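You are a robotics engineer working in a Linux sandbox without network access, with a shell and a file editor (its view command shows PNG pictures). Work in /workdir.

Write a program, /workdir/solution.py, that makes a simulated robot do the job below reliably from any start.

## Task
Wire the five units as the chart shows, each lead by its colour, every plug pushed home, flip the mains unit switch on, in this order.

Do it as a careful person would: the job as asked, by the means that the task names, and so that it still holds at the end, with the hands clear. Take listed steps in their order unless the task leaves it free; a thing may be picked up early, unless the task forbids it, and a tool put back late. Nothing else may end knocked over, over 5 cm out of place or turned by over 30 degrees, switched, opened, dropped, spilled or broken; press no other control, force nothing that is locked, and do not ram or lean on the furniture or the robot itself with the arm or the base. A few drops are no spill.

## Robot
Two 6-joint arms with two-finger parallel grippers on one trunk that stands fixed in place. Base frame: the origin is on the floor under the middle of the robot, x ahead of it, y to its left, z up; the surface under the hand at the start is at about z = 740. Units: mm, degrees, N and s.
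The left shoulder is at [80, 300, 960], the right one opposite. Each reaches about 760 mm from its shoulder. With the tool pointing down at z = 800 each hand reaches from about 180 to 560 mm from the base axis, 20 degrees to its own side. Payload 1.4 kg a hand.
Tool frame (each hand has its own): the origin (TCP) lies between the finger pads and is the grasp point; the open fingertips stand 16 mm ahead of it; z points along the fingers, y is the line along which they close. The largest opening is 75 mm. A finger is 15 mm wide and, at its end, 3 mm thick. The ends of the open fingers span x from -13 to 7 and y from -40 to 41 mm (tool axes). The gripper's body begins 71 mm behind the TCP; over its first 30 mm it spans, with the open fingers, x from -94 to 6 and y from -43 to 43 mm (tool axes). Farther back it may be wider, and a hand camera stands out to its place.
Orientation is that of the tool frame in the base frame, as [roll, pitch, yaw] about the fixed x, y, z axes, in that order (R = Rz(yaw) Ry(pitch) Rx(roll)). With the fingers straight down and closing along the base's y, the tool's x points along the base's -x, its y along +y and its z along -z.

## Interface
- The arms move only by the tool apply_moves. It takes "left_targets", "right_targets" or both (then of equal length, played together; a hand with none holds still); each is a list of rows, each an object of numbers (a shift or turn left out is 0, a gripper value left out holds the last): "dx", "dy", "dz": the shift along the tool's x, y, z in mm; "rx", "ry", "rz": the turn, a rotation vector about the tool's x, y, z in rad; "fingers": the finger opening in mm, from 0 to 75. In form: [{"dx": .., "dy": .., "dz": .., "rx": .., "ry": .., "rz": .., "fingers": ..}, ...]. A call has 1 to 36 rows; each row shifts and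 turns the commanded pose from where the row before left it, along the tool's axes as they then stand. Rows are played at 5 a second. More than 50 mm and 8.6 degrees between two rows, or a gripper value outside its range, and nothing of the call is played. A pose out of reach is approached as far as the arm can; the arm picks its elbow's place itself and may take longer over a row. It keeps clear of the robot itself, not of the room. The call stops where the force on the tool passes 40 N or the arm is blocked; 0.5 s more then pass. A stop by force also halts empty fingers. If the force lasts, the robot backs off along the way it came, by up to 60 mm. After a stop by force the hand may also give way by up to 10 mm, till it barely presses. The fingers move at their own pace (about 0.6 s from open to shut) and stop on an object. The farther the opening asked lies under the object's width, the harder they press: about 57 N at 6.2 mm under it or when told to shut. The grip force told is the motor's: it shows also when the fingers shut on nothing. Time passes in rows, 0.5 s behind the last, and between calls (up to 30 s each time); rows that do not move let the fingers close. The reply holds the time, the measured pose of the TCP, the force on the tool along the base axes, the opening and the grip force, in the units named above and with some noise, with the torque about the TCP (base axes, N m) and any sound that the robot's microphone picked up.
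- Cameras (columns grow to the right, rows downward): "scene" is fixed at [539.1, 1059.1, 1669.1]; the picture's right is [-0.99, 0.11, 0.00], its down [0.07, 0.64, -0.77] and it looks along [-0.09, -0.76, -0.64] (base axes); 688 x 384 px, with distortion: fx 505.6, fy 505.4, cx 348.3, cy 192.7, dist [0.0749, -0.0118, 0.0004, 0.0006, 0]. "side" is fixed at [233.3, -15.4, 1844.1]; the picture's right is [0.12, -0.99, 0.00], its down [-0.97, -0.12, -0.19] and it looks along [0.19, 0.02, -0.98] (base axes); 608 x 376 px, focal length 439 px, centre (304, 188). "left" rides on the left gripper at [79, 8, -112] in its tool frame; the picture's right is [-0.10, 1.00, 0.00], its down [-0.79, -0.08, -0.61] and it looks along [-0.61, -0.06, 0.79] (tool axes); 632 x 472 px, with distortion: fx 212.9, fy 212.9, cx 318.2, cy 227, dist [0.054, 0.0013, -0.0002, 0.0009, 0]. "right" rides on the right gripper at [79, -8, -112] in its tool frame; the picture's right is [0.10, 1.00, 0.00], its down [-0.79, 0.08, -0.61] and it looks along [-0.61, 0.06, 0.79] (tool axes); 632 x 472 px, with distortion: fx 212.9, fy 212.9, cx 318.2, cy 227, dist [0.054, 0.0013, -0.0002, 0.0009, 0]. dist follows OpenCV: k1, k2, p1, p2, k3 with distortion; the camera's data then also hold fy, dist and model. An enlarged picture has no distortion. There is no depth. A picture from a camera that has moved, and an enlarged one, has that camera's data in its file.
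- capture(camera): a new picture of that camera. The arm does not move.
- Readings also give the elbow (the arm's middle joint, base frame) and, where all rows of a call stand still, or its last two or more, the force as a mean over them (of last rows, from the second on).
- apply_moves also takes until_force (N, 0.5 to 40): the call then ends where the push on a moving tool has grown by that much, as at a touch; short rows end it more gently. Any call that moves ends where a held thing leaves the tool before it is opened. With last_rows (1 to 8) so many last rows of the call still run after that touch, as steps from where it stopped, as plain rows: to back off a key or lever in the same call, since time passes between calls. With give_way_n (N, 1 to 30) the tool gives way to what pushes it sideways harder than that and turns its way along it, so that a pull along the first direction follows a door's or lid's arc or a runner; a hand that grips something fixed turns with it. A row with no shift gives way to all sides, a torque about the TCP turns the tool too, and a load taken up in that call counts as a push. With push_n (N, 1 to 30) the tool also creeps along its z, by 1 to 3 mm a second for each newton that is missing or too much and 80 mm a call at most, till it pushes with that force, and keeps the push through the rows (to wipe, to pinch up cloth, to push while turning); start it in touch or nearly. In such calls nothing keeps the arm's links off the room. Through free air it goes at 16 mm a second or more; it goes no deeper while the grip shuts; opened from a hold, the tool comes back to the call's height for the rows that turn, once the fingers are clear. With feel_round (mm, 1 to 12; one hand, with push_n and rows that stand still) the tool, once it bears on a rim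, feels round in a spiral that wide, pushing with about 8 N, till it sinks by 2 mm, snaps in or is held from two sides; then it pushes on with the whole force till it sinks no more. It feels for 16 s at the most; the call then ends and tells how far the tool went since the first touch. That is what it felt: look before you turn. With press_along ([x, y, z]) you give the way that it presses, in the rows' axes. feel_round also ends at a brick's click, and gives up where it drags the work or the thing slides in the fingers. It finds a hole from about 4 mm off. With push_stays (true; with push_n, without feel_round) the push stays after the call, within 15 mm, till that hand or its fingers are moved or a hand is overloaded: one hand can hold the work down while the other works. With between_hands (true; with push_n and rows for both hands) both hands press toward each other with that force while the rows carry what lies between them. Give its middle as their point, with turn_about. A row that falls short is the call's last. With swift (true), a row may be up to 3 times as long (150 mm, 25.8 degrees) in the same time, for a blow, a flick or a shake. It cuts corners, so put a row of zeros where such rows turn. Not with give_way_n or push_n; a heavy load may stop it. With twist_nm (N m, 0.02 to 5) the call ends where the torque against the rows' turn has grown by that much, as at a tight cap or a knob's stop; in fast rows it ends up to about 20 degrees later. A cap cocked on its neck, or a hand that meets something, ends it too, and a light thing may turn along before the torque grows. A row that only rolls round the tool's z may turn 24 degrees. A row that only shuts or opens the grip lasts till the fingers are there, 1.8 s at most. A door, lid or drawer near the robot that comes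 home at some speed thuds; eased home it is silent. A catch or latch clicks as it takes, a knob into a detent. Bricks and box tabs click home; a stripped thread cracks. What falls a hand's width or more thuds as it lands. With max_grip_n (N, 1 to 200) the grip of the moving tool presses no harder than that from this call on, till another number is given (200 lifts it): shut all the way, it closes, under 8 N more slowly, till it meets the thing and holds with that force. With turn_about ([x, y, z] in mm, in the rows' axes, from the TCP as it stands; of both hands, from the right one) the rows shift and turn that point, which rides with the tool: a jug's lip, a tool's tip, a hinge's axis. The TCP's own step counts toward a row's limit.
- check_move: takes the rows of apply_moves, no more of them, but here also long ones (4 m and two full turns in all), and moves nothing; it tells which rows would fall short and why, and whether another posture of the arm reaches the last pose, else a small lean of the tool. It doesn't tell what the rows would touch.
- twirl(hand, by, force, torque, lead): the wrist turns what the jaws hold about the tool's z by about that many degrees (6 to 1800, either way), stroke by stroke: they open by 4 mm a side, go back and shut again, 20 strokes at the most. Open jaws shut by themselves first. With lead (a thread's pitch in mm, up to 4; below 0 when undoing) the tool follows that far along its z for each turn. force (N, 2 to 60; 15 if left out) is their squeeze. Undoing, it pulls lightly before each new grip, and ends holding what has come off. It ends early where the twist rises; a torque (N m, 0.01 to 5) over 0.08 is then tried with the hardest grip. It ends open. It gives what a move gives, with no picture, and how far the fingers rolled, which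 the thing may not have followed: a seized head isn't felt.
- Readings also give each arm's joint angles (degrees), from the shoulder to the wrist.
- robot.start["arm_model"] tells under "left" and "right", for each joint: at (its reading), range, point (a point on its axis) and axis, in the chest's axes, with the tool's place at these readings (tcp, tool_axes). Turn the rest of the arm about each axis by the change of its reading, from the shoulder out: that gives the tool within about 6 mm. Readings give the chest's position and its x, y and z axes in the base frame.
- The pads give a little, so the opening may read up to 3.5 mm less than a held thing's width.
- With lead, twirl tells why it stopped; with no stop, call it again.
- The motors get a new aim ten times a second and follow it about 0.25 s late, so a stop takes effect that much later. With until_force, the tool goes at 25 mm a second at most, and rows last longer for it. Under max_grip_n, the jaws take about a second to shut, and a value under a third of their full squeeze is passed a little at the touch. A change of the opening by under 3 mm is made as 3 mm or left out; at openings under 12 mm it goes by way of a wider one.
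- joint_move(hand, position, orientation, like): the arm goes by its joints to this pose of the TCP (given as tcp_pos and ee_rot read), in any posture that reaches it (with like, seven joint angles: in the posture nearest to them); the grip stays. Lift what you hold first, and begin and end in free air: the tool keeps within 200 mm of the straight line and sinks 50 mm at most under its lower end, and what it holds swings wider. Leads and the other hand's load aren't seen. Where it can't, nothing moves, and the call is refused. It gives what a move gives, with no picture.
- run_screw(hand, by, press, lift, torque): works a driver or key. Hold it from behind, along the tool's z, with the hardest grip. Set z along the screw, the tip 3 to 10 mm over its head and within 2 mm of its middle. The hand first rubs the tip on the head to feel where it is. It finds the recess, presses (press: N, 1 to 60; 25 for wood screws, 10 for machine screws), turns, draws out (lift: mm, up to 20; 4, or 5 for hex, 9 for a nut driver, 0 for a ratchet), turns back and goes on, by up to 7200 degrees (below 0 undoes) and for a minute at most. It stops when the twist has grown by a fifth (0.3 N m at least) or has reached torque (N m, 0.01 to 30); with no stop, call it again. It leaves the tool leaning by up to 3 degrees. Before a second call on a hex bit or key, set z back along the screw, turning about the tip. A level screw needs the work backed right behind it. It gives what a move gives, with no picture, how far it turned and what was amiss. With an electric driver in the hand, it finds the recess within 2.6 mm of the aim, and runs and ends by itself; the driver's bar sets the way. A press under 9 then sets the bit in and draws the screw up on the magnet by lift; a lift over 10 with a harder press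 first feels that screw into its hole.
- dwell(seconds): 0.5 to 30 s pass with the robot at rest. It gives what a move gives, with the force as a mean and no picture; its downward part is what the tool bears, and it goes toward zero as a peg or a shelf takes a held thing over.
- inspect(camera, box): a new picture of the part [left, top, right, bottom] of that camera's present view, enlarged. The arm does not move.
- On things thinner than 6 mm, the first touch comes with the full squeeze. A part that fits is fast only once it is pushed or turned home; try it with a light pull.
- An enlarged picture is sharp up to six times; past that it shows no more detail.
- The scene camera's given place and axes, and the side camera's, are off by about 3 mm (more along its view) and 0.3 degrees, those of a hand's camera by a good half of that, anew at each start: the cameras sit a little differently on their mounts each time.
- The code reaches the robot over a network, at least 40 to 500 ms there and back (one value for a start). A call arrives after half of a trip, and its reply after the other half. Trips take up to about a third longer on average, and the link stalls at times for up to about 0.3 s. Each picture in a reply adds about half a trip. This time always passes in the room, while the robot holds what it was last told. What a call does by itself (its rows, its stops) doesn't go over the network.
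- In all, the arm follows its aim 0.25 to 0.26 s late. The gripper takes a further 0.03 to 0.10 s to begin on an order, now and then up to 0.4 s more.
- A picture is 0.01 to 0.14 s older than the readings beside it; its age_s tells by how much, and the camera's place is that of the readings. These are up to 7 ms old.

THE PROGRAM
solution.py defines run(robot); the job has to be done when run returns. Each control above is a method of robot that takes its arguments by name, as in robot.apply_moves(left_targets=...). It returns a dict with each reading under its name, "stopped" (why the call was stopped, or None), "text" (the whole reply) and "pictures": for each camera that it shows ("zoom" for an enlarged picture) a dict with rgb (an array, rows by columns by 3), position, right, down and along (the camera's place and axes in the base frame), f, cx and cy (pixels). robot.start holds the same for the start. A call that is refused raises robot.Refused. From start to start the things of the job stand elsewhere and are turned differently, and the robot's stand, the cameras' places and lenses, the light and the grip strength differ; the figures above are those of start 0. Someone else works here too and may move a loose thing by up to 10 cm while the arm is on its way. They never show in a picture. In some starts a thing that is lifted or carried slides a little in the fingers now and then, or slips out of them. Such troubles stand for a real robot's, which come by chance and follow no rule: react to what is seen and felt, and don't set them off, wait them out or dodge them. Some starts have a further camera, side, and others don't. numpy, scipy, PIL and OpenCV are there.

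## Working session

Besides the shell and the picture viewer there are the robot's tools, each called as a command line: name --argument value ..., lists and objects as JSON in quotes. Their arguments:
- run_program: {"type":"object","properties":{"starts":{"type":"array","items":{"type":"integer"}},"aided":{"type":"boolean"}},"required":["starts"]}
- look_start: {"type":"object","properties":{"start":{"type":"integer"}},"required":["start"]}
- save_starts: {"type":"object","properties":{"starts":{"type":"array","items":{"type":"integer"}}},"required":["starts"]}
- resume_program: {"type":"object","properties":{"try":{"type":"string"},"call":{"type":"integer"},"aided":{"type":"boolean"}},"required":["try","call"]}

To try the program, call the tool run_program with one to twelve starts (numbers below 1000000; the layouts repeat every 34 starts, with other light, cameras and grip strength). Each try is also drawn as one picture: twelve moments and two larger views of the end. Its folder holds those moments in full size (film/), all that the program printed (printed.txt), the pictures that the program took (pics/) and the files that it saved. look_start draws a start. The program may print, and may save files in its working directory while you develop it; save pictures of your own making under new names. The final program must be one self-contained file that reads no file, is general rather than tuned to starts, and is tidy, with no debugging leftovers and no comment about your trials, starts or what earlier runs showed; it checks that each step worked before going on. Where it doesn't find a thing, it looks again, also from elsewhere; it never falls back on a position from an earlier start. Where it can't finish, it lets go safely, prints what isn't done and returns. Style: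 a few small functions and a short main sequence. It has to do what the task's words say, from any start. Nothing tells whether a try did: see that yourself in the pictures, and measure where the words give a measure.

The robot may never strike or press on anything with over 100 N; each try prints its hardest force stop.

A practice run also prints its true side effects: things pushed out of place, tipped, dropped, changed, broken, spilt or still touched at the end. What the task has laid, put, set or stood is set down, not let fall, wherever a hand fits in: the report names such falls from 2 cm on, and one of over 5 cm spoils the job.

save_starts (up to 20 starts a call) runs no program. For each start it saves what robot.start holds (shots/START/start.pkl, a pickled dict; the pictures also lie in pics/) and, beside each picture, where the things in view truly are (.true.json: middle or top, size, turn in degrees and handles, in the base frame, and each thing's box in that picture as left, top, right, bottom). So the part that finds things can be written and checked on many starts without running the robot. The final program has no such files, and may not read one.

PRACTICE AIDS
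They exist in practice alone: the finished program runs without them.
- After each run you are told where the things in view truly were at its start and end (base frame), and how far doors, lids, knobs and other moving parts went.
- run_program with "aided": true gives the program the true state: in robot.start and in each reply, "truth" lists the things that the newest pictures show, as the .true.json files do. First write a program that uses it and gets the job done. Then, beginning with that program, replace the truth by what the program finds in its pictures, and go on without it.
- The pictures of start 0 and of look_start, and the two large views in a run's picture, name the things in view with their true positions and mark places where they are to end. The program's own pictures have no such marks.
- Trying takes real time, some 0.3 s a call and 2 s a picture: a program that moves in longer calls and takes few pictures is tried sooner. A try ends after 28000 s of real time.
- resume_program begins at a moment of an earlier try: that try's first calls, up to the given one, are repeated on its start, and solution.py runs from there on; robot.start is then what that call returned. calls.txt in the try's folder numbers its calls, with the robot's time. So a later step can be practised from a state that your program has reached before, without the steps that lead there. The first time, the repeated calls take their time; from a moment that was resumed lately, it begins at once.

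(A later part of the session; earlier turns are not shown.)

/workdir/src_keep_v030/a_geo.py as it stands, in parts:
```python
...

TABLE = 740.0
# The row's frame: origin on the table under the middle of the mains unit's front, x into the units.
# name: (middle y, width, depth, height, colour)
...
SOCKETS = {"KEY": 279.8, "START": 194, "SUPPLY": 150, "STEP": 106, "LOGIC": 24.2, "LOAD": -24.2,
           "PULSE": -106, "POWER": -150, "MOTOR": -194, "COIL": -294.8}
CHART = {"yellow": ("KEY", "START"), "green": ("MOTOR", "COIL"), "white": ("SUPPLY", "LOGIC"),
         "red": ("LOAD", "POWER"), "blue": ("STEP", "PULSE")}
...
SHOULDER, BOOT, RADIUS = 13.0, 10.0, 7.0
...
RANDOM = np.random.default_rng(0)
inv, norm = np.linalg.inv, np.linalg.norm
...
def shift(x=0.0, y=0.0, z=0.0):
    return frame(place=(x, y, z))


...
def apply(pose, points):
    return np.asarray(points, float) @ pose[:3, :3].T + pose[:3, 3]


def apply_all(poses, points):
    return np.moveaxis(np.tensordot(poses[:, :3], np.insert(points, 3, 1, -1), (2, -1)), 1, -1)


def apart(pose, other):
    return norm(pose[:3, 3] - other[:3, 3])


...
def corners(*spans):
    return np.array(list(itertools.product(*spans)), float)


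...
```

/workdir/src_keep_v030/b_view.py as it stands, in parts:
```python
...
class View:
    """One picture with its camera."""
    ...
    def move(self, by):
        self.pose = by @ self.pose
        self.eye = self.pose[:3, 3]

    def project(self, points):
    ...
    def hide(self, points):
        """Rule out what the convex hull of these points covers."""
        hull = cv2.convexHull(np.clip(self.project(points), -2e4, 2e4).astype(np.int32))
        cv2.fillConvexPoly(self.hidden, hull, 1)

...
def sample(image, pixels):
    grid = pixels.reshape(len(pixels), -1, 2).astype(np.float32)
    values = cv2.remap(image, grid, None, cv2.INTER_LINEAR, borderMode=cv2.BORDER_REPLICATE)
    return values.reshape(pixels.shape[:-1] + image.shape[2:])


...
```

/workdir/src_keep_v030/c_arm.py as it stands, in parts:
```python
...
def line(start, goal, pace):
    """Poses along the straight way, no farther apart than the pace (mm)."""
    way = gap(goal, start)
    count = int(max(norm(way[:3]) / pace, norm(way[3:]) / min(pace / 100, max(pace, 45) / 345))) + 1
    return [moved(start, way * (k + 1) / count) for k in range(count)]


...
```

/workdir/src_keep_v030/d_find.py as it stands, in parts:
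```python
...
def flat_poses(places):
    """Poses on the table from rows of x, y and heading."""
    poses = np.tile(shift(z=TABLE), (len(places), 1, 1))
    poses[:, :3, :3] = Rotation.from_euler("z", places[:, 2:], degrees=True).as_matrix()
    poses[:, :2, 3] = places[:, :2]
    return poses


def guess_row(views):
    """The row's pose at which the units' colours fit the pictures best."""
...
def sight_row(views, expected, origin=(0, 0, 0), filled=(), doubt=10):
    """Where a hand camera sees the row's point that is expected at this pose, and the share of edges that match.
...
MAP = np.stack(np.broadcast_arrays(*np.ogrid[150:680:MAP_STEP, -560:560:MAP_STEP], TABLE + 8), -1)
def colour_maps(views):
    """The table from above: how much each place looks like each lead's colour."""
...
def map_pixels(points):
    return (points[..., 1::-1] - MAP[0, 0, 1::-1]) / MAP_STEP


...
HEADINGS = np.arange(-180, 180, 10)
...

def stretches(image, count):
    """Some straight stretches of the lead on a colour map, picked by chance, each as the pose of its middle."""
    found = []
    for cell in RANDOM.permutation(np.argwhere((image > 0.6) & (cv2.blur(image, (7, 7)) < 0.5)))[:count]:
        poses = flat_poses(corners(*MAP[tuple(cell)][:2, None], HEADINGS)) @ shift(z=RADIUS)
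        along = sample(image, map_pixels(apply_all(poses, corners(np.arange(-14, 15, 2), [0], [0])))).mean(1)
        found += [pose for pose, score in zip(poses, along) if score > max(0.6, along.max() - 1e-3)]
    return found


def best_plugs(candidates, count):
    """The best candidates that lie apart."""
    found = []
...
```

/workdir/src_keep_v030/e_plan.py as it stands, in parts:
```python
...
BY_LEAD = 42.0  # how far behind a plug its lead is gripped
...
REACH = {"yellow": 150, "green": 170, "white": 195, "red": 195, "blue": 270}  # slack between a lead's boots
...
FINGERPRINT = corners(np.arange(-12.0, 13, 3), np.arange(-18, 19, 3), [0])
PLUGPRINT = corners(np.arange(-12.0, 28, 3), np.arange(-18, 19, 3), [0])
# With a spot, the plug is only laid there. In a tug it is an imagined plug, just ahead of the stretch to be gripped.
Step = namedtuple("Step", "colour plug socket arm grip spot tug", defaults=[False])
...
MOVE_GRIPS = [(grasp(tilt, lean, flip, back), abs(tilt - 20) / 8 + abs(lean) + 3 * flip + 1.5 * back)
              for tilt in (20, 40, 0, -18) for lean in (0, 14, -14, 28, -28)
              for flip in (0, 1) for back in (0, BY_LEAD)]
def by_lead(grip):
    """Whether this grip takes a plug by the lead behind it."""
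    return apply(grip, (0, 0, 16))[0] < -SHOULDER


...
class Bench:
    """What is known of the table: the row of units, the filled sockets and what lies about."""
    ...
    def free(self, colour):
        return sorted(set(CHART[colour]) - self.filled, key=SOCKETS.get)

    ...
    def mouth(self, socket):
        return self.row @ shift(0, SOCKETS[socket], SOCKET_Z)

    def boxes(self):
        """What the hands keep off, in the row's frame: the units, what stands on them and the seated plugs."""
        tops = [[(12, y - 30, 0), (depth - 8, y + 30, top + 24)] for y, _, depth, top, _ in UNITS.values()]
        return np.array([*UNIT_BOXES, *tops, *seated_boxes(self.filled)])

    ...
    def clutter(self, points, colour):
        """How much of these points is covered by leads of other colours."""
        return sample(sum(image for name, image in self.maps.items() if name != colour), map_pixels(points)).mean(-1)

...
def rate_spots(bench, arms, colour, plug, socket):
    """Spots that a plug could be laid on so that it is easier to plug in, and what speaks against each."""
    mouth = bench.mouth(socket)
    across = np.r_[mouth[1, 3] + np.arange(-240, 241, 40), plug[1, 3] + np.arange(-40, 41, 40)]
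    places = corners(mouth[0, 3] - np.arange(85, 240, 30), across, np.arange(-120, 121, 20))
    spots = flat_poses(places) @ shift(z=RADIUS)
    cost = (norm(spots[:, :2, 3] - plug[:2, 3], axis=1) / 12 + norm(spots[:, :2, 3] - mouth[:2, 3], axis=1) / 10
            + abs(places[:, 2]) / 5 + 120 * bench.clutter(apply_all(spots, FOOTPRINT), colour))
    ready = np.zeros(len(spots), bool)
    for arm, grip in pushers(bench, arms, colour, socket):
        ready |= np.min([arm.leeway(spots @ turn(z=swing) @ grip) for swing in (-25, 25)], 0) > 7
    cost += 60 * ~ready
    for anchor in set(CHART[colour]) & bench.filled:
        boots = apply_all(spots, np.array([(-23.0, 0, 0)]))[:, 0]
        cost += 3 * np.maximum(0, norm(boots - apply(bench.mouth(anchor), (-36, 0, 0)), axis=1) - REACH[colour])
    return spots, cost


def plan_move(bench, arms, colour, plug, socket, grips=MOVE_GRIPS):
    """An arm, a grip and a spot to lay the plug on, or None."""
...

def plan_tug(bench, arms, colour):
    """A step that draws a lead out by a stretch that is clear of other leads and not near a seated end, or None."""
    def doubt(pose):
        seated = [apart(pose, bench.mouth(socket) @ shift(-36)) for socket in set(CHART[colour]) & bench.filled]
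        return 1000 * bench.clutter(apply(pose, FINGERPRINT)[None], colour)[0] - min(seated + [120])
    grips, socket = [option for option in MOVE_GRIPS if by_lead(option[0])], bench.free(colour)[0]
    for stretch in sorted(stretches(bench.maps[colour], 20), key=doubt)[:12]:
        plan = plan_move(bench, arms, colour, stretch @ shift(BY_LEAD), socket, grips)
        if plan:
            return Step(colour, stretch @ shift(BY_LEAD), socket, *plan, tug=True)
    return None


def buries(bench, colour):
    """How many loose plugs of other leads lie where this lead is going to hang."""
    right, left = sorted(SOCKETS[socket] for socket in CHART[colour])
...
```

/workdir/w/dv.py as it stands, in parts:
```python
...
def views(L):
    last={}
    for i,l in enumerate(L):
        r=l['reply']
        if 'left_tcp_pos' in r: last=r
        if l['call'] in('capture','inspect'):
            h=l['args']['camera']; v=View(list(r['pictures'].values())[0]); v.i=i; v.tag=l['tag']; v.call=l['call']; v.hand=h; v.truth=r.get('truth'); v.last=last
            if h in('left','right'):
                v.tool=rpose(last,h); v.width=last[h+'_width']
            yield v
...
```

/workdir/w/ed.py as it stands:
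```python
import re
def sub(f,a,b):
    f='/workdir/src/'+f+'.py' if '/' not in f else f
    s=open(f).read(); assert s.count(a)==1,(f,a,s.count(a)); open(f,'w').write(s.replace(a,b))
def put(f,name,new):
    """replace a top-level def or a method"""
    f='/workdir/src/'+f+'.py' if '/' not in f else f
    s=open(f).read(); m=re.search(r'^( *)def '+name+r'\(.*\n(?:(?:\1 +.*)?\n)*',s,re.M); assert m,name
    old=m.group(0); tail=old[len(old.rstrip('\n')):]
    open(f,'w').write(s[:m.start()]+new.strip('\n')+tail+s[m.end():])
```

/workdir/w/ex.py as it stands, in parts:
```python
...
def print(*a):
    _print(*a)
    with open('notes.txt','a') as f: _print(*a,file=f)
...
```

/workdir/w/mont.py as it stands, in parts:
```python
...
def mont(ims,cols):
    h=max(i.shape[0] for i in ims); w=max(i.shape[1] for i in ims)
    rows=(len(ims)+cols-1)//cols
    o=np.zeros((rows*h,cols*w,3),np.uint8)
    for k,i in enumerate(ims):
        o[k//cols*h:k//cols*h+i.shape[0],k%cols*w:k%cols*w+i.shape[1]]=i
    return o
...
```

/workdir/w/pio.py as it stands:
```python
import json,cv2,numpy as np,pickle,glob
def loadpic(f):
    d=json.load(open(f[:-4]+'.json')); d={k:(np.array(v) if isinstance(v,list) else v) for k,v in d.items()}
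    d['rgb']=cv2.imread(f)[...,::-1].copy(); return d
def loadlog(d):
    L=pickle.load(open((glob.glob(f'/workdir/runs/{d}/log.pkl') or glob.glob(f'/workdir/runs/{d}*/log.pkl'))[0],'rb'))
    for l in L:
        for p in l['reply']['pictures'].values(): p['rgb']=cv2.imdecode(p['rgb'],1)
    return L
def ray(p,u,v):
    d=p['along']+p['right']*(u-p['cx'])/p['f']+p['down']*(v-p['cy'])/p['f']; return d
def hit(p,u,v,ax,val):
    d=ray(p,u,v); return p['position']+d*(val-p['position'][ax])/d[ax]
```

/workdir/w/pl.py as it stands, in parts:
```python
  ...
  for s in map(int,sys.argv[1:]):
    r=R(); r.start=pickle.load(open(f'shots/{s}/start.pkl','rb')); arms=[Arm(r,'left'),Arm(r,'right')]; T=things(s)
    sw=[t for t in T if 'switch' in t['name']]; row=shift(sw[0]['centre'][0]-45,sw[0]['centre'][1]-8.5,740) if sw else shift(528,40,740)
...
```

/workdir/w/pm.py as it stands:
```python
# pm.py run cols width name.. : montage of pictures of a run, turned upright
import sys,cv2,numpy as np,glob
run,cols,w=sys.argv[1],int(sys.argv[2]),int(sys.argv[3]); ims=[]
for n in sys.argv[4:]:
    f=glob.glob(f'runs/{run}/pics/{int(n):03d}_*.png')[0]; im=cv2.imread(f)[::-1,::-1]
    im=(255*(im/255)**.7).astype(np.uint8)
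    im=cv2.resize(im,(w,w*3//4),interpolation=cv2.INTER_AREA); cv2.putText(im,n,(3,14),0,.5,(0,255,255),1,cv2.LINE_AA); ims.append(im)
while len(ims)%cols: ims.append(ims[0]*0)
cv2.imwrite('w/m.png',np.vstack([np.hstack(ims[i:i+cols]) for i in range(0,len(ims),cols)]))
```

resume_program --try "030_start116" --call 444 --aided true

```text
start 116: the program ran to its end; ended at 767 s after 19 calls; force stops 0; side effects: blue lead a is still touched; picture: runs/032_start116/film.png
truly, at the start (base frame, mm): yellow lead middle [468.0, 50.0, 744.0]; yellow plug middle [465.0, 164.0, 747.0], turned 2.0 degrees; yellow plug middle [472.0, -63.0, 747.0], turned -178.0 degrees; green lead middle [469.0, -316.0, 744.0]; green plug middle [452.0, -185.0, 747.0], turned 17.0 degrees; green plug middle [492.0, -446.0, 747.0], turned -174.0 degrees; white lead middle [368.0, 84.0, 743.0]; white plug middle [349.0, 217.0, 747.0], turned 8.0 degrees; white plug middle [387.0, -50.0, 747.0], turned -172.0 degrees; red lead middle [435.0, -345.0, 743.0]; red plug middle [388.0, -218.0, 747.0], turned 20.0 degrees; red plug middle [482.0, -471.0, 747.0], turned -160.0 degrees; blue lead middle [310.0, -132.0, 743.0]; blue plug middle [276.0, 42.0, 747.0], turned 11.0 degrees; blue plug middle [343.0, -308.0, 747.0], turned -169.0 degrees; mains unit switch middle [573.0, -51.0, 828.0], slid to 0.0 (shut 0.0, open 18.0)
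truly, at the end (base frame, mm): yellow lead middle [456.0, 166.0, 776.0]; yellow plug middle [517.0, 220.0, 780.0], turned -90.0 degrees; yellow plug middle [517.0, 134.0, 780.0], turned -90.0 degrees; green lead middle [453.0, -303.0, 770.0]; green plug middle [525.0, -254.0, 780.0], turned -90.0 degrees; white lead middle [446.0, 18.0, 772.0]; white plug middle [514.0, 89.0, 780.0], turned -87.0 degrees; white plug middle [515.0, -36.0, 780.0], turned -90.0 degrees; red lead middle [447.0, -144.0, 775.0]; red plug middle [515.0, -84.0, 780.0], turned -90.0 degrees; red plug middle [515.0, -210.0, 780.0], turned -159.0 degrees; blue lead middle [175.0, -30.0, 94.0]; blue plug middle [125.0, 58.0, 147.0], turned 31.0 degrees; blue plug middle [163.0, 50.0, 60.0], turned -168.0 degrees; mains unit switch middle [573.0, -51.0, 828.0], slid to 0.0 (shut 0.0, open 18.0); orange cloth middle [346.0, 413.0, 762.0], its own corners [[338.0, 428.0, 741.0], [350.0, 307.0, 744.0], [305.0, 408.0, 774.0], [334.0, 533.0, 741.0]], 19% lying open
truly, parts that move: mains unit switch slides from 0 (shut) to 18 (open) mm: 0 at the start, 0 to 0 on the way, 0 at the end
left [280.2 390.2 992.8] 0.0 38.0 [[-0.98, -0.0, 0.17], [-0.0, 1.0, 0.01], [-0.17, 0.01, -0.98]]
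right [288.   -8.4 754.5] 13.1 52.2 [[-1.0, -0.08, -0.05], [-0.08, 0.46, 0.88], [-0.05, 0.88, -0.47]]
held [288.   -8.4 754.5] [('blue lead', [187.0, -45.0, 658.0]), ('blue plug', [279.0, 2.0, 753.0]), ('blue plug', [147.0, -71.0, 491.0])]
open [288.1  -5.5 760.4] [('blue lead', [174.0, -30.0, 94.0]), ('blue plug', [125.0, 58.0, 147.0]), ('blue plug', [157.0, 51.0, 59.0])]
back [290.  -38.8 762.3] [('blue lead', [175.0, -30.0, 94.0]), ('blue plug', [125.0, 58.0, 147.0]), ('blue plug', [163.0, 50.0, 60.0])]
up1 [291.6 -39.5 813.2] [('blue lead', [175.0, -30.0, 94.0]), ('blue plug', [125.0, 58.0, 147.0]), ('blue plug', [163.0, 50.0, 60.0])]
up2 [288.1 -40.  865.9] [('blue lead', [175.0, -30.0, 94.0]), ('blue plug', [125.0, 58.0, 147.0]), ('blue plug', [163.0, 50.0, 60.0])]
real 22
```

```bash
cd /workdir && cp w/final.py solution.py && grep -l ROLL runs/*/notes.txt | tr '\n' ' '; echo; for f in $(grep -l ROLL runs/*/notes.txt | tail -8); do echo "-- $f"; grep -E "ROLL|== blue|width|HOME" $f | grep -A12 -m1 -B2 ROLL | cut -c1-150 | tr '\n' ';' ; echo; done | cut -c1-900
```

```text
runs/023_start11/notes.txt runs/024_start11/notes.txt runs/025_start11/notes.txt runs/028_start107/notes.txt 
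-- runs/023_start11/notes.txt
7 t817 == blue [464. 120.] 30 STEP left [  0. -40.   0.] ;15 t834 width 12.9;15 t834 ROLL [438.7 181.3 754. ] [65.56 14.19 -9.21];32 t853 == blue [418. 170.] 50 STEP left [  0. -40.   0.] ;65 t884 == blue [420. 174.] 50 STEP left [  0. -40.   0.] ;98 t915 == blue [419.29  30.64] -80 STEP left [  0. -20.   0.] (array([438.7 ,  30.64]), 0, 'LEAD TUG');104 t929 width 2.6;
-- runs/024_start11/notes.txt
7 t817 == blue [464. 120.] 30 STEP left [  0. -40.   0.] ;15 t836 width 13.1;15 t836 ROLL [438.7 120.  754. ] [-65.56  14.19   9.21];31 t854 == blue [436. 102.] 20 STEP left [  0. -40.   0.] ;40 t875 width 13.3;41 t878 ROLL [438.7 102.  754. ] [-65.56  14.19   9.21];56 t895 == blue [442.  86.] 10 STEP left [  0. -40.   0.] ;65 t916 width 13.1;66 t919 ROLL [438.7 181.3 754. ] [-65.56  14.19   9.21];81 t936 == blue [456. 154.] 20 STEP left [  0. -40.   0.] ;89 t957 width 13.1;90 t960 ROLL [438.7 194.  754. ] [-67.66   2.61  26.85];
-- runs/025_start11/notes.txt
7 t817 == blue [464. 120.] 30 STEP left [  0. -40.   0.] ;15 t838 width 13.3;15 t838 ROLL [288.7  61.3 754. ] [-57.25  36.07 -26.1 ];38 t865 == blue [392. 122.] 40 STEP left [  0. -40.   0.] ;47 t887 width 12.9;48 t890 ROLL [288.7  61.3 754. ] [-57.25  36.07 -26.1 ];64 t908 == blue [288.  68.] -140 STEP left [  0. -34.   0.] ;72 t926 width 13.1;72 t926 ROLL [348.7 108.  754. ] [65.56 14.19 -9.21];89 t946 == blue [430. 162.] -180 STEP left [ -30.61   21.32 -173.63] (array([378.7, 101.3]), 40, '');98 t969 width 13.3;114 t988 == blue [372. 112.] 20 STEP left [  0. -40.   0.] ;
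-- runs/028_start107/notes.txt
375 t732 == blue [358. 190.] 10 STEP left [  0. -40.   0.] ;382 t750 width 13.2;382 t750 ROLL [326.18 185.58 754.  ] [62.08 25.35  8.45];399 t773 == blue [320. 194.] 30 STEP left [0. 0. 0.] (array([356.18, 185.58]), 0, '');406 t791 width 14.3;420 t808 == blue [356. 194.] 20 STEP left [  0. -40.   0.] ;427 t826 width 14.3;444 t863 HOME;454 t872 == blue [234. -84.] -100 PULSE left [  0. -20.   0.] (array([387.5 , -66.41]), 0, '');463 t897 width 14.0;479 t922 == blue [392. -64.] -30 PULSE right [  0. -40.   0.] ;487 t942 width 14.0;526 t1031 HOME;544 t1062 width 13.2;567 t1102 width 13.0;
```

```bash
cd /workdir && cat > w/edge.py <<'EOF'
from dv import *
ims=[]
for s in (0,5,14,21,116,30):
    P=pickle.load(open(f'shots/{s}/start.pkl','rb'))
    if 'side' not in P['pictures']: continue
    v=View(P['pictures']['side']); G=np.stack(np.broadcast_arrays(*np.ogrid[700:60:-3.,750:-750:-3.],740.),-1)
    im=sample(v.rgb,v.project(G))[...,::-1].copy(); im=(255*(im/255)**.7).astype(np.uint8)
    for x in (100,150,200,250): cv2.line(im,(0,int((700-x)/3)),(25,int((700-x)/3)),(0,255,255)); cv2.putText(im,str(x),(28,int((700-x)/3)+4),0,.35,(0,255,255))
    cv2.putText(im,str(s),(3,14),0,.5,(0,255,255)); ims.append(im)
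cv2.imwrite('w/m.png',mont(ims,2))
EOF
python3 w/edge.py
```

```text
(no output)
```

View /workdir/w/m.png

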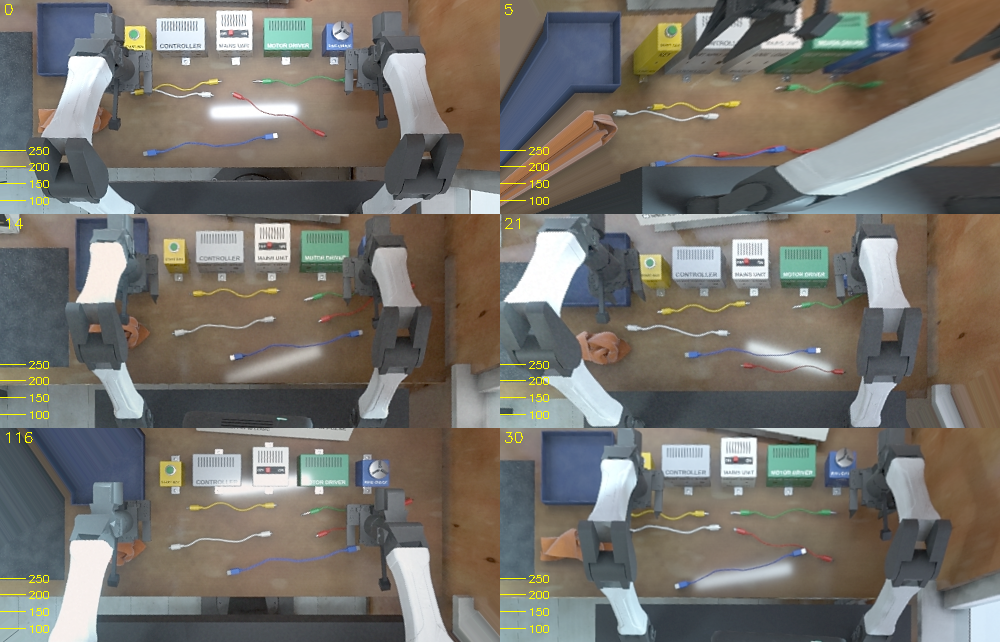

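```bash
cd /workdir && cat w/pio.py | head -30; sed -n 1,47p src/b_view.py; sed -n 100,110p src/b_view.py; cat > w/tray.py <<'EOF'
from dv import *
import json
def pic(run,n):
    f=glob.glob(f'runs/{run}/pics/{n:03d}_*.png')[0]; j=json.load(open(f[:-3]+'json')); j['rgb']=cv2.imread(f)[...,::-1].copy(); return View(j)
row=shift(528,-60,740); filled=set(SOCKETS)-{'STEP','PULSE'}; bench=Bench(row); bench.filled=filled; ims=[]
for n in (503,506,512,518,474,3):
    vs=[pic('030_start116',n),pic('030_start116',n+1)]
    r,sh=sight_row(vs,row,filled=filled if n>3 else ())
    for v in vs:
        v.move(row@inv(r))
        for box in bench.boxes(): v.hide(apply(row,corners(*box.T)))
    m=colour_maps(vs)['blue']; im=cv2.cvtColor((255*m.clip(0,1)).astype(np.uint8),cv2.COLOR_GRAY2BGR)
    im[(m>.6)&(cv2.blur(m,(7,7))<.5)]=(0,0,255); im=im[::-1,::-1].copy(); cv2.putText(im,f'{n} {sh:.2f}',(3,250),0,.5,(0,255,255)); ims.append(im)
cv2.imwrite('w/m.png',mont(ims,2))
EOF
python3 w/tray.py
```

```text
import json,cv2,numpy as np,pickle,glob
def loadpic(f):
    d=json.load(open(f[:-4]+'.json')); d={k:(np.array(v) if isinstance(v,list) else v) for k,v in d.items()}
    d['rgb']=cv2.imread(f)[...,::-1].copy(); return d
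def loadlog(d):
    L=pickle.load(open((glob.glob(f'/workdir/runs/{d}/log.pkl') or glob.glob(f'/workdir/runs/{d}*/log.pkl'))[0],'rb'))
    for l in L:
        for p in l['reply']['pictures'].values(): p['rgb']=cv2.imdecode(p['rgb'],1)
    return L
def ray(p,u,v):
    d=p['along']+p['right']*(u-p['cx'])/p['f']+p['down']*(v-p['cy'])/p['f']; return d
def hit(p,u,v,ax,val):
    d=ray(p,u,v); return p['position']+d*(val-p['position'][ax])/d[ax]
# ---------------------------------------------------------------- pictures

class View:
    """One picture with its camera."""

    def __init__(self, picture):
        self.rgb = picture["rgb"]
        self.size = np.array(self.rgb.shape[1::-1])
        axes = np.array([picture["right"], picture["down"], picture["along"]]).T
        self.pose = frame(Rotation.from_matrix(axes).as_matrix(), picture["position"])
        self.eye = self.pose[:3, 3]
        self.f = np.array([picture["f"], picture.get("fy", picture["f"])])
        self.centre = np.array([picture["cx"], picture["cy"]]) - 0.5
        self.dist = picture.get("dist", np.zeros(5))
        self.tone = cv2.GaussianBlur(np.log(self.rgb.astype(np.float32) + 20), (0, 0), 0.7)
        self.hidden = np.zeros(self.rgb.shape[:2], np.uint8)

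    def move(self, by):
        self.pose = by @ self.pose
        self.eye = self.pose[:3, 3]

    def project(self, points):
        points = (points - self.eye) @ self.pose[:3, :3]
        x, y = np.moveaxis(points[..., :2] / np.maximum(points[..., 2:], 1e-3), -1, 0)
        k1, k2, p1, p2, _ = self.dist
        r = np.minimum(x * x + y * y, 4)
        radial = 1 + r * (k1 + r * k2)
        return np.stack([x * radial + 2 * p1 * x * y + p2 * (r + 2 * x * x),
                         y * radial + 2 * p2 * x * y + p1 * (r + 2 * y * y)], -1) * self.f + self.centre

    def hide(self, points):
        """Rule out what the convex hull of these points covers."""
        hull = cv2.convexHull(np.clip(self.project(points), -2e4, 2e4).astype(np.int32))
        cv2.fillConvexPoly(self.hidden, hull, 1)

    def shows(self, pixels):
        inside = ((pixels > 2) & (pixels < self.size - 3)).all(-1)
        column, line = np.moveaxis(np.clip(pixels, 0, self.size - 1).astype(int), -1, 0)
        return inside & (self.hidden[line, column] == 0)


def sample(image, pixels):
    grid = pixels.reshape(len(pixels), -1, 2).astype(np.float32)
    values = cv2.remap(image, grid, None, cv2.INTER_LINEAR, borderMode=cv2.BORDER_REPLICATE)
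    return values.reshape(pixels.shape[:-1] + image.shape[2:])


def likeness(rgb, colour):
    """How much each pixel looks like that colour, from 0 to 1."""
    hue, tint, light = np.moveaxis(cv2.cvtColor(rgb.astype(np.float32) / 255, cv2.COLOR_RGB2HSV), -1, 0)
    if colour == "white":
        warm = np.exp(-(((hue + 150) % 360 - 180) / 35) ** 2)
        return np.clip((0.42 - 0.17 * warm - tint) / 0.14, 0, 1) * np.clip((light - 0.3) / 0.2, 0, 1)
    middle, width = HUES[colour]
    near = np.clip((width - abs((hue - middle + 180) % 360 - 180)) / 6, 0, 1)
    return near * np.clip((tint - 0.3) / 0.2, 0, 1) * np.clip((light - 0.08) / 0.08, 0, 1)
```

View /workdir/w/m.png

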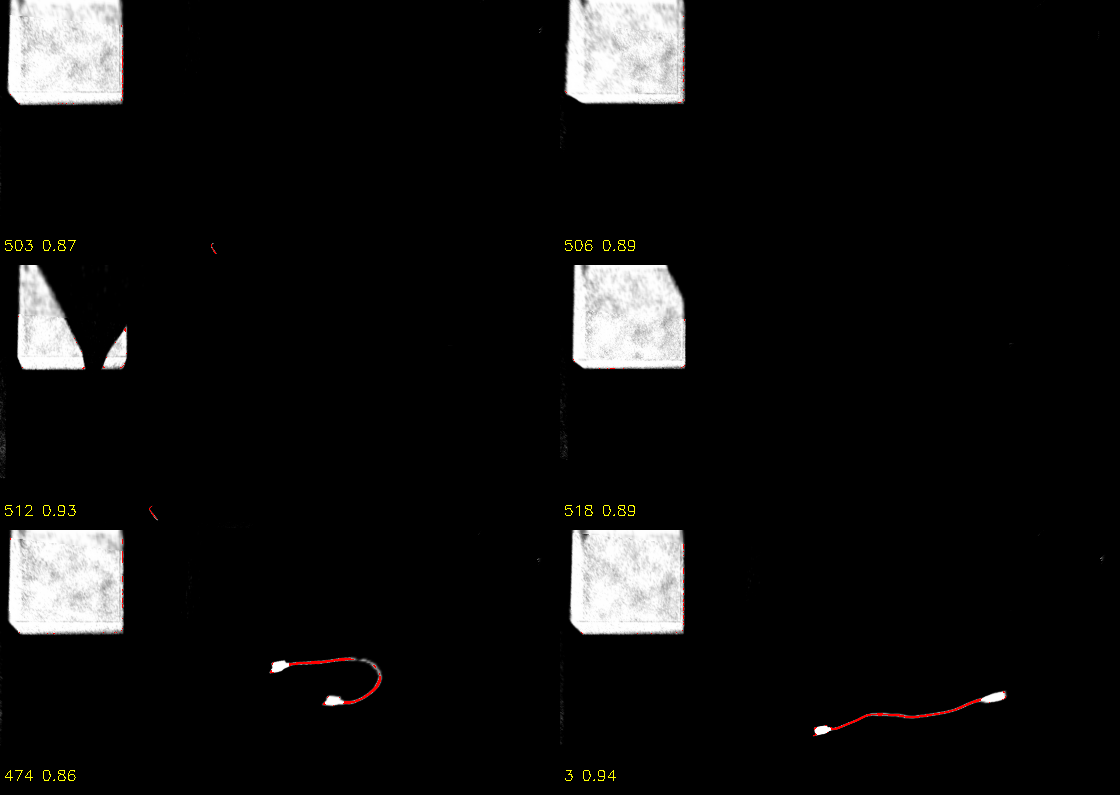

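```bash
cd /workdir && cat runs/030_start117/printed.txt | uniq -c; cat runs/030_start115/printed.txt | uniq -c; cat > w/pz.py <<'EOF'
# pz.py run [first last]: numbers of survey zooms and close views
import sys,glob,os,json,numpy as np
run=sys.argv[1]; a,b=(int(sys.argv[2]),int(sys.argv[3])) if len(sys.argv)>2 else (0,9999); o=[]
for f in sorted(glob.glob(f'runs/{run}/pics/*_zoom.json'),key=lambda f:int(os.path.basename(f).split('_')[0])):
    n=int(os.path.basename(f).split('_')[0]); p=json.load(open(f))['position']
    if a<=n<=b: o.append(f"{n}{('L' if p[1]>0 else 'R') if p[2]>1050 else ''}")
print(' '.join(o))
EOF
python3 w/pz.py 030_start117; python3 w/pz.py 030_start115
```

```text
      4 white lead: the fingers did not close on the plug
      1 red lead: the plug was held back on its way
      6 white lead: the fingers did not close on the plug
      1 All plugs are home and the switch is on.
      1 yellow lead: the plug was not seen to lie well in the fingers
      1 KEY socket: the fingers did not close on the plug
      1 yellow lead: the plug was not seen to lie well in the fingers
      1 white lead: the plug was held back on its way
      4 white lead: no plug where one was seen
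      1 white lead: the fingers did not close on the plug
      1 All plugs are home and the switch is on.
4L 9R 12L 16R 20 23 26 37 41 66L 70R 74 77 80 90 94 121R 126L 129L 132R 136 138 146 149 152 161 164 187R 191L 196 210L 213R 218 233R 236L 240 255L 258R 262 275L 279R 282 284 300R 303L 306 309 312 319 322 342R 345L 349 351 355 363 366 382R 385L 388 391 396 416R 419L 422 424 429 437 440 455R 458L 461 463 466 474 477 494L 497R 502 504 507 515 518 535L 538R 542 557R 560L 563 577L 580R 584 599L 602R 606 619L 622R 627 641R 644L 648 663R 666L 670 686R 689L 692 695 709L 712R 715 717 720 727 730 746L 749R 753 755 758 766 770 786 800
4L 9R 12L 16R 20 22 26 36 40 62L 66R 70 73 76 85 88 108L 113R 118 120 124 133 136 160L 163R 166 169 172 183R 187L 190 193 201 203 206 215 218 227 230 258 269 275R 279L 282 285 290 300R 305L 308 310 313 321 324 351 355 357 368R 372L 376 378 394L 397R 401 403 406 414 417 434L 437R 440 442 466L 469R 473 475 478 487 490 506R 509L 513 515 529L 532R 536 538 541 547 550 558 562 577R 580L 584 586 594 603R 606L 609R 612L 615 617 631L 634R 638 647R 650L 653R 656L 659L 662R 665 675L 678R 681L 684R 687L 690R 693R 696L 699 701 707 710 717 726L 729R 732R 735L 738L 741R 744L 747R 751 766R 769L 772L 775R 778L 781R 784L 787R 791 793 809R 812L 816 818 833R 836L 840 842 846 853 856 870L 873R 876 878 893R 896L 899 901 904 910 913 927R 930L 935 937 954R 957L 961 963 966 972 975 994 1009
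```

```bash
cd /workdir && python3 w/pm.py 030_start117 5 320 187 196 213 218 236 240 258 262 279 282 538 542 560 563 580 584 602 606 622 627
```

```text
(no output)
```

View /workdir/w/m.png

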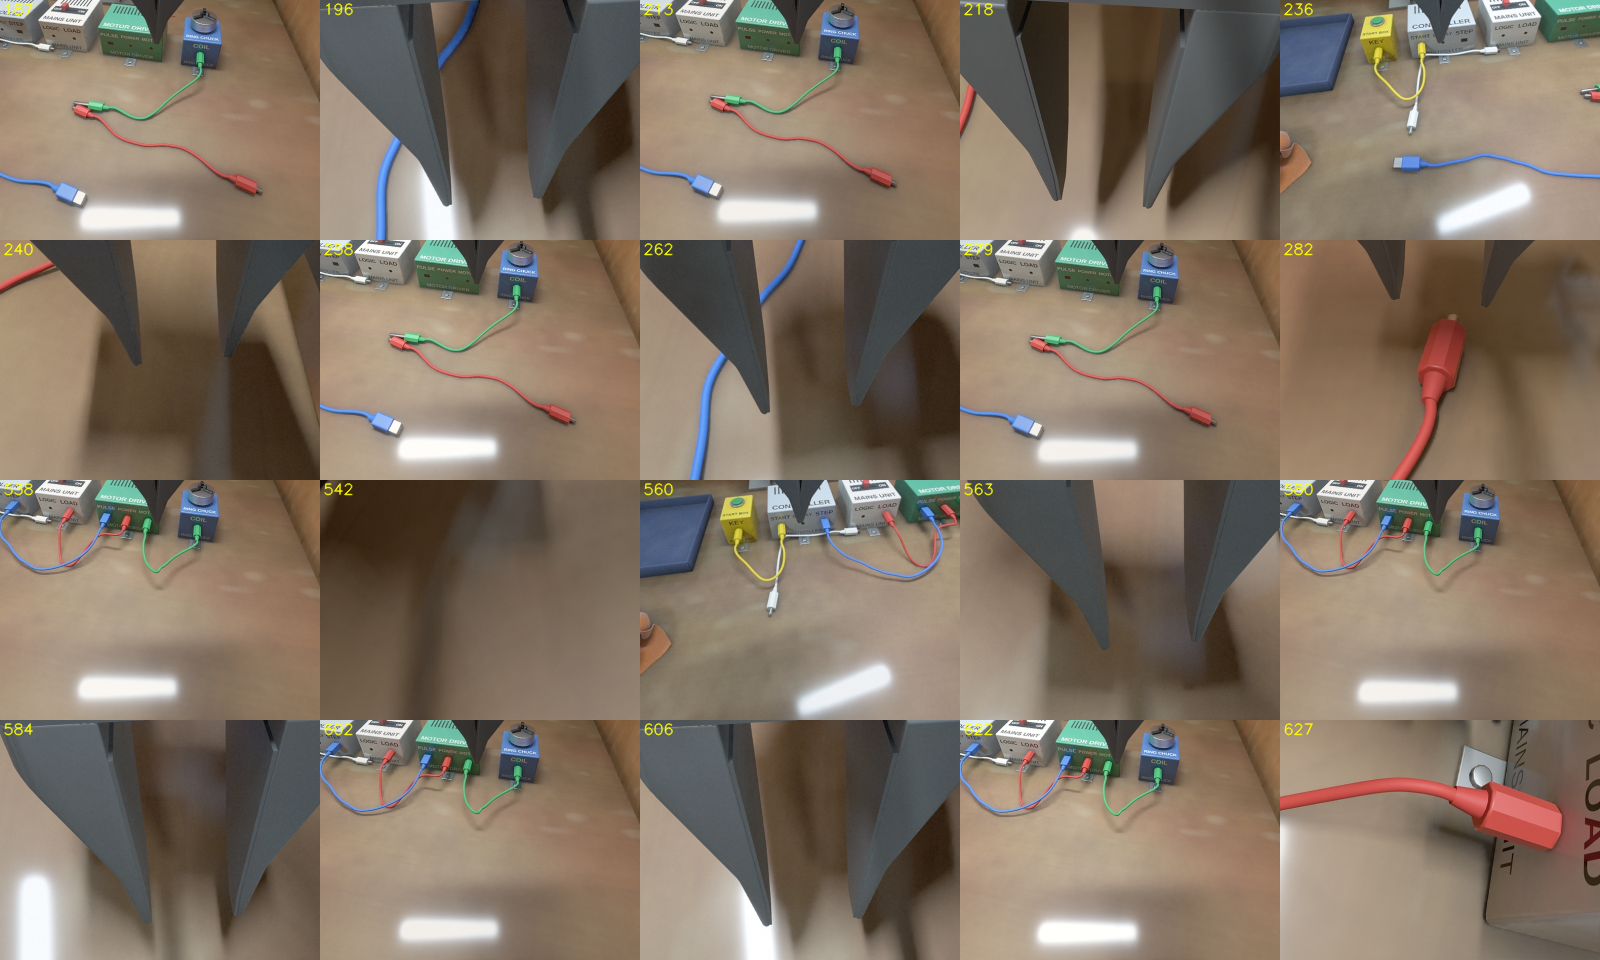

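```bash
cd /workdir && python3 w/pm.py 030_start115 5 320 160 166 183 190 258 269 279 300 351 368 580 584 594 606 615 631 638 665 699 751 && cp w/m.png w/m1.png; cat > w/tray.py <<'EOF'
from dv import *
import json
def pic(run,n): return View(loadpic(glob.glob(f'runs/{run}/pics/{n:03d}_*.png')[0]))
run='030_start117'; row=guess_row([pic(run,3),pic(run,8)]); bench=Bench(row); ims=[]
for n,filled in ((186,{'KEY','START','COIL'}),(190,{'KEY','START','COIL'}),(537,set(SOCKETS)-{'SUPPLY','LOGIC'}),(534,set(SOCKETS)-{'SUPPLY','LOGIC'})):
    vs=[pic(run,n),pic(run,n+1)]; bench.filled=filled
    r,sh=sight_row(vs,row,filled=filled)
    for v in vs:
        v.move(row@inv(r))
        for box in bench.boxes(): v.hide(apply(row,corners(*box.T)))
    m=colour_maps(vs)['white']; im=cv2.cvtColor((255*m.clip(0,1)).astype(np.uint8),cv2.COLOR_GRAY2BGR)
    a=(m>.6)&(cv2.blur(m,(7,7))<.5); im[a]=(0,0,255); im[a&(cv2.blur(m,(21,21))<.25)]=(0,255,0); im=im[::-1,::-1].copy(); cv2.putText(im,f'{n} {sh:.2f}',(3,250),0,.5,(0,255,255)); ims.append(im)
cv2.imwrite('w/m.png',mont(ims,2))
EOF
python3 w/tray.py
```

```text
(no output)
```

View /workdir/w/m1.png

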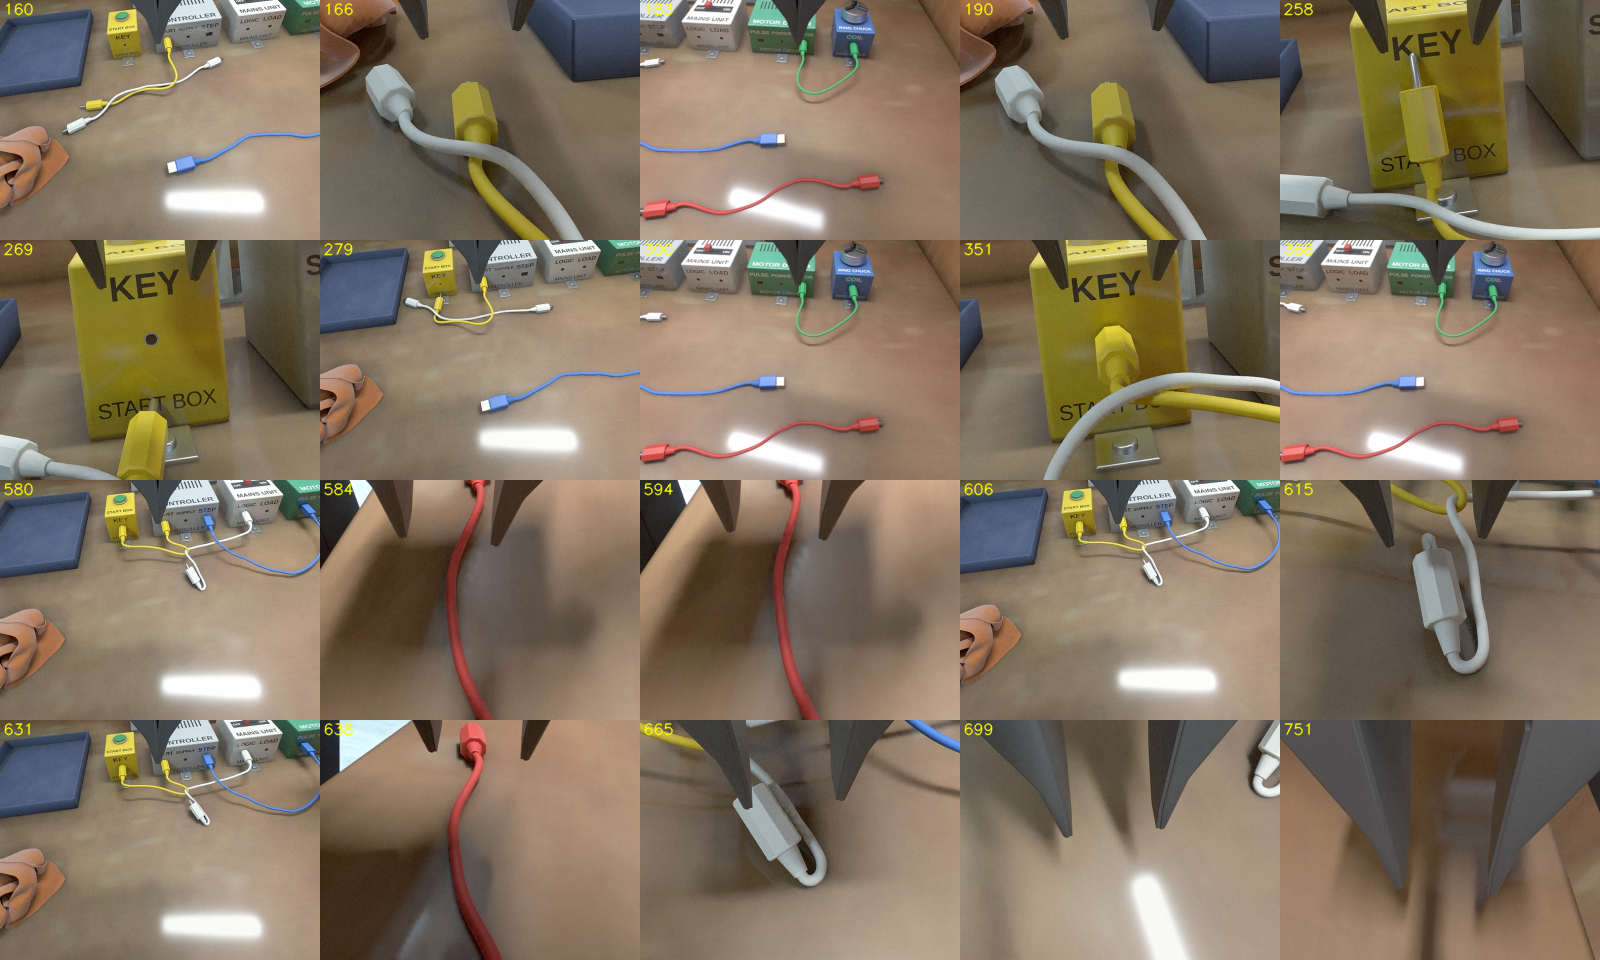

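View /workdir/w/m.png

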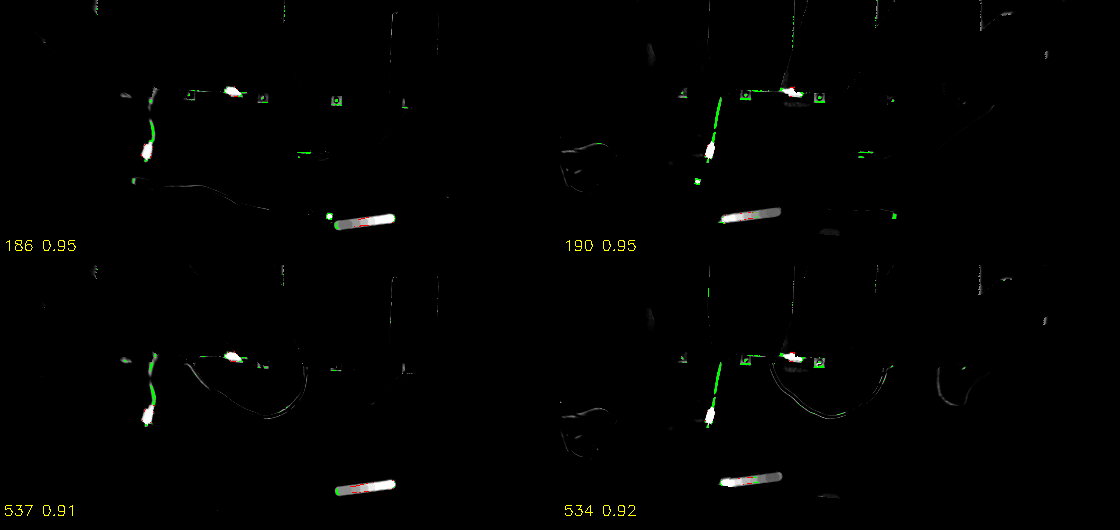

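```bash
cd /workdir && cat > w/p1.py <<'EOF'
import sys; sys.path.insert(0,'/workdir/w')
from ed import *
put('d_find','stretches','''
def stretches(image, count):
    """Some straight stretches of a thin lead on a colour map, picked by chance, each as the pose of its middle."""
    thin = (image > 0.6) & (cv2.blur(image, (7, 7)) < 0.6) & (cv2.blur(image, (21, 21)) < 0.3) & (MAP[..., 0] > EDGE)
    found, lines = [], corners((0, -9, 9), np.arange(-14, 15, 2), [0])[:, [1, 0, 2]]
    for cell in RANDOM.permutation(np.argwhere(thin))[:count]:
        poses = flat_poses(corners(*MAP[tuple(cell)][:2, None], HEADINGS)) @ shift(z=RADIUS)
        along, *beside = sample(image, map_pixels(apply_all(poses, lines))).reshape(len(poses), 3, -1).mean(2).T
        scores = along - np.max(beside, 0)
        found += [pose for pose, score in zip(poses, scores) if score > max(0.55, scores.max() - 1e-3)]
    return found
''')
sub('a_geo','TABLE = 740.0\n','TABLE, EDGE = 740.0, 200.0  # the height of its top, and the x of its front edge\n')
sub('e_plan','''# With a spot, the plug''','''TRAIL = np.array([(-150.0, 0, 0), (-90, -70, 0), (-90, 70, 0)])  # where a lead may come to lie behind its plug
# With a spot, the plug''')
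sub('e_plan','''    cost += 60 * ~ready
''','''    cost += 60 * ~ready
    if len(bench.free(colour)) == 2:  # nothing holds the lead if it slides over the edge
        cost += 2 * np.maximum(0, EDGE + 10 - apply_all(spots, TRAIL)[..., 0].min(1))
''')
put('e_plan','plan_tug','''
def plan_tug(bench, arms, colour):
    """A step that draws a lead out by a stretch that is clear of other leads and not near a seated end, or None."""
    def doubt(pose):
        seated = [apart(pose, bench.mouth(socket) @ shift(-36)) for socket in set(CHART[colour]) & bench.filled]
        loose = [apart(pose, plug) for name, plug in bench.loose if name == colour]
        return (1000 * bench.clutter(apply(pose, FINGERPRINT)[None], colour)[0] - min(seated + [120])
                + 3 * sum(max(0, way - REACH[colour]) for way in seated + loose))
    grips, socket = [option for option in MOVE_GRIPS if by_lead(option[0])], bench.free(colour)[0]
    for stretch in sorted(stretches(bench.maps[colour], 40), key=doubt)[:16]:
        plan = plan_move(bench, arms, colour, stretch @ shift(BY_LEAD), socket, grips)
        if plan:
            return Step(colour, stretch @ shift(BY_LEAD), socket, *plan, tug=True)
    return None
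''')
EOF
python3 w/p1.py; cat > w/tray.py <<'EOF'
from dv import *
def pic(run,n): return View(loadpic(glob.glob(f'runs/{run}/pics/{n:03d}_*.png')[0]))
ims=[]; ALL=set(SOCKETS)
for run,n,filled,cols in (('030_start117',190,{'KEY','START','COIL'},CHART),('030_start117',534,ALL-{'SUPPLY','LOGIC'},['white']),('030_start116',503,ALL-{'STEP','PULSE'},['blue']),('030_start116',474,ALL-{'STEP','PULSE'},['blue']),('030_start115',159,{'START','COIL','MOTOR'},CHART),('030_start115',579,ALL-{'SUPPLY','LOAD','POWER'},CHART)):
    row=guess_row([pic(run,3),pic(run,8)]); bench=Bench(row)
    vs=[pic(run,n),pic(run,n+1)]; bench.filled=filled
    r,sh=sight_row(vs,row,filled=filled)
    for v in vs:
        v.move(row@inv(r))
        for box in bench.boxes(): v.hide(apply(row,corners(*box.T)))
    M=colour_maps(vs); im=sample(vs[0].rgb,vs[0].project(MAP))[...,::-1].copy()
    for c in cols:
        for P in stretches(M[c],400):
            cv2.circle(im,tuple(map_pixels(P[:3,3]).round().astype(int).tolist()),1,(255,0,255),-1)
    im=im[::-1,::-1].copy(); cv2.putText(im,f'{run} {n} x{row[0,3]:.0f}',(3,14),0,.5,(0,255,255)); cv2.line(im,(0,240),(30,240),(0,255,255)); ims.append(im)
cv2.imwrite('w/m.png',mont(ims,2))
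EOF
python3 w/tray.py; grep -h "^[0-9]* t[0-9]* row (" runs/028_*/notes.txt | cut -c1-60 | tr '\n' ';'
```

```text
8 t5 row (522.769839194376+41.57910007336339j) 0.06465782504;8 t5 row (523.0718350269287+41.71046388045964j) 0.3036492406;8 t5 row (517.3876823020059+44.48443759867382j) 0.4527323729;8 t6 row (522.0739912181346+38.465327683656625j) 0.128554993;8 t5 row (519.5723511313164+40.47740473846731j) 0.3617820400;8 t6 row (523.7597561261765+38.11107860190754j) -0.006633140;8 t7 row (471.83784480868536+39.585083427365895j) 0.35743206;8 t8 row (475.4589105919307-57.423845995634544j) 0.213408737;8 t6 row (521.800230067005+41.10215839953644j) -1.0763383400;8 t6 row (473.87938094160813+40.3942220122684j) -1.009385892;8 t6 row (522.4160412776367+40.87742051162512j) -0.029728872;8 t6 row (472.8413226823513-9.09743833473203j) 0.36043001046;
```

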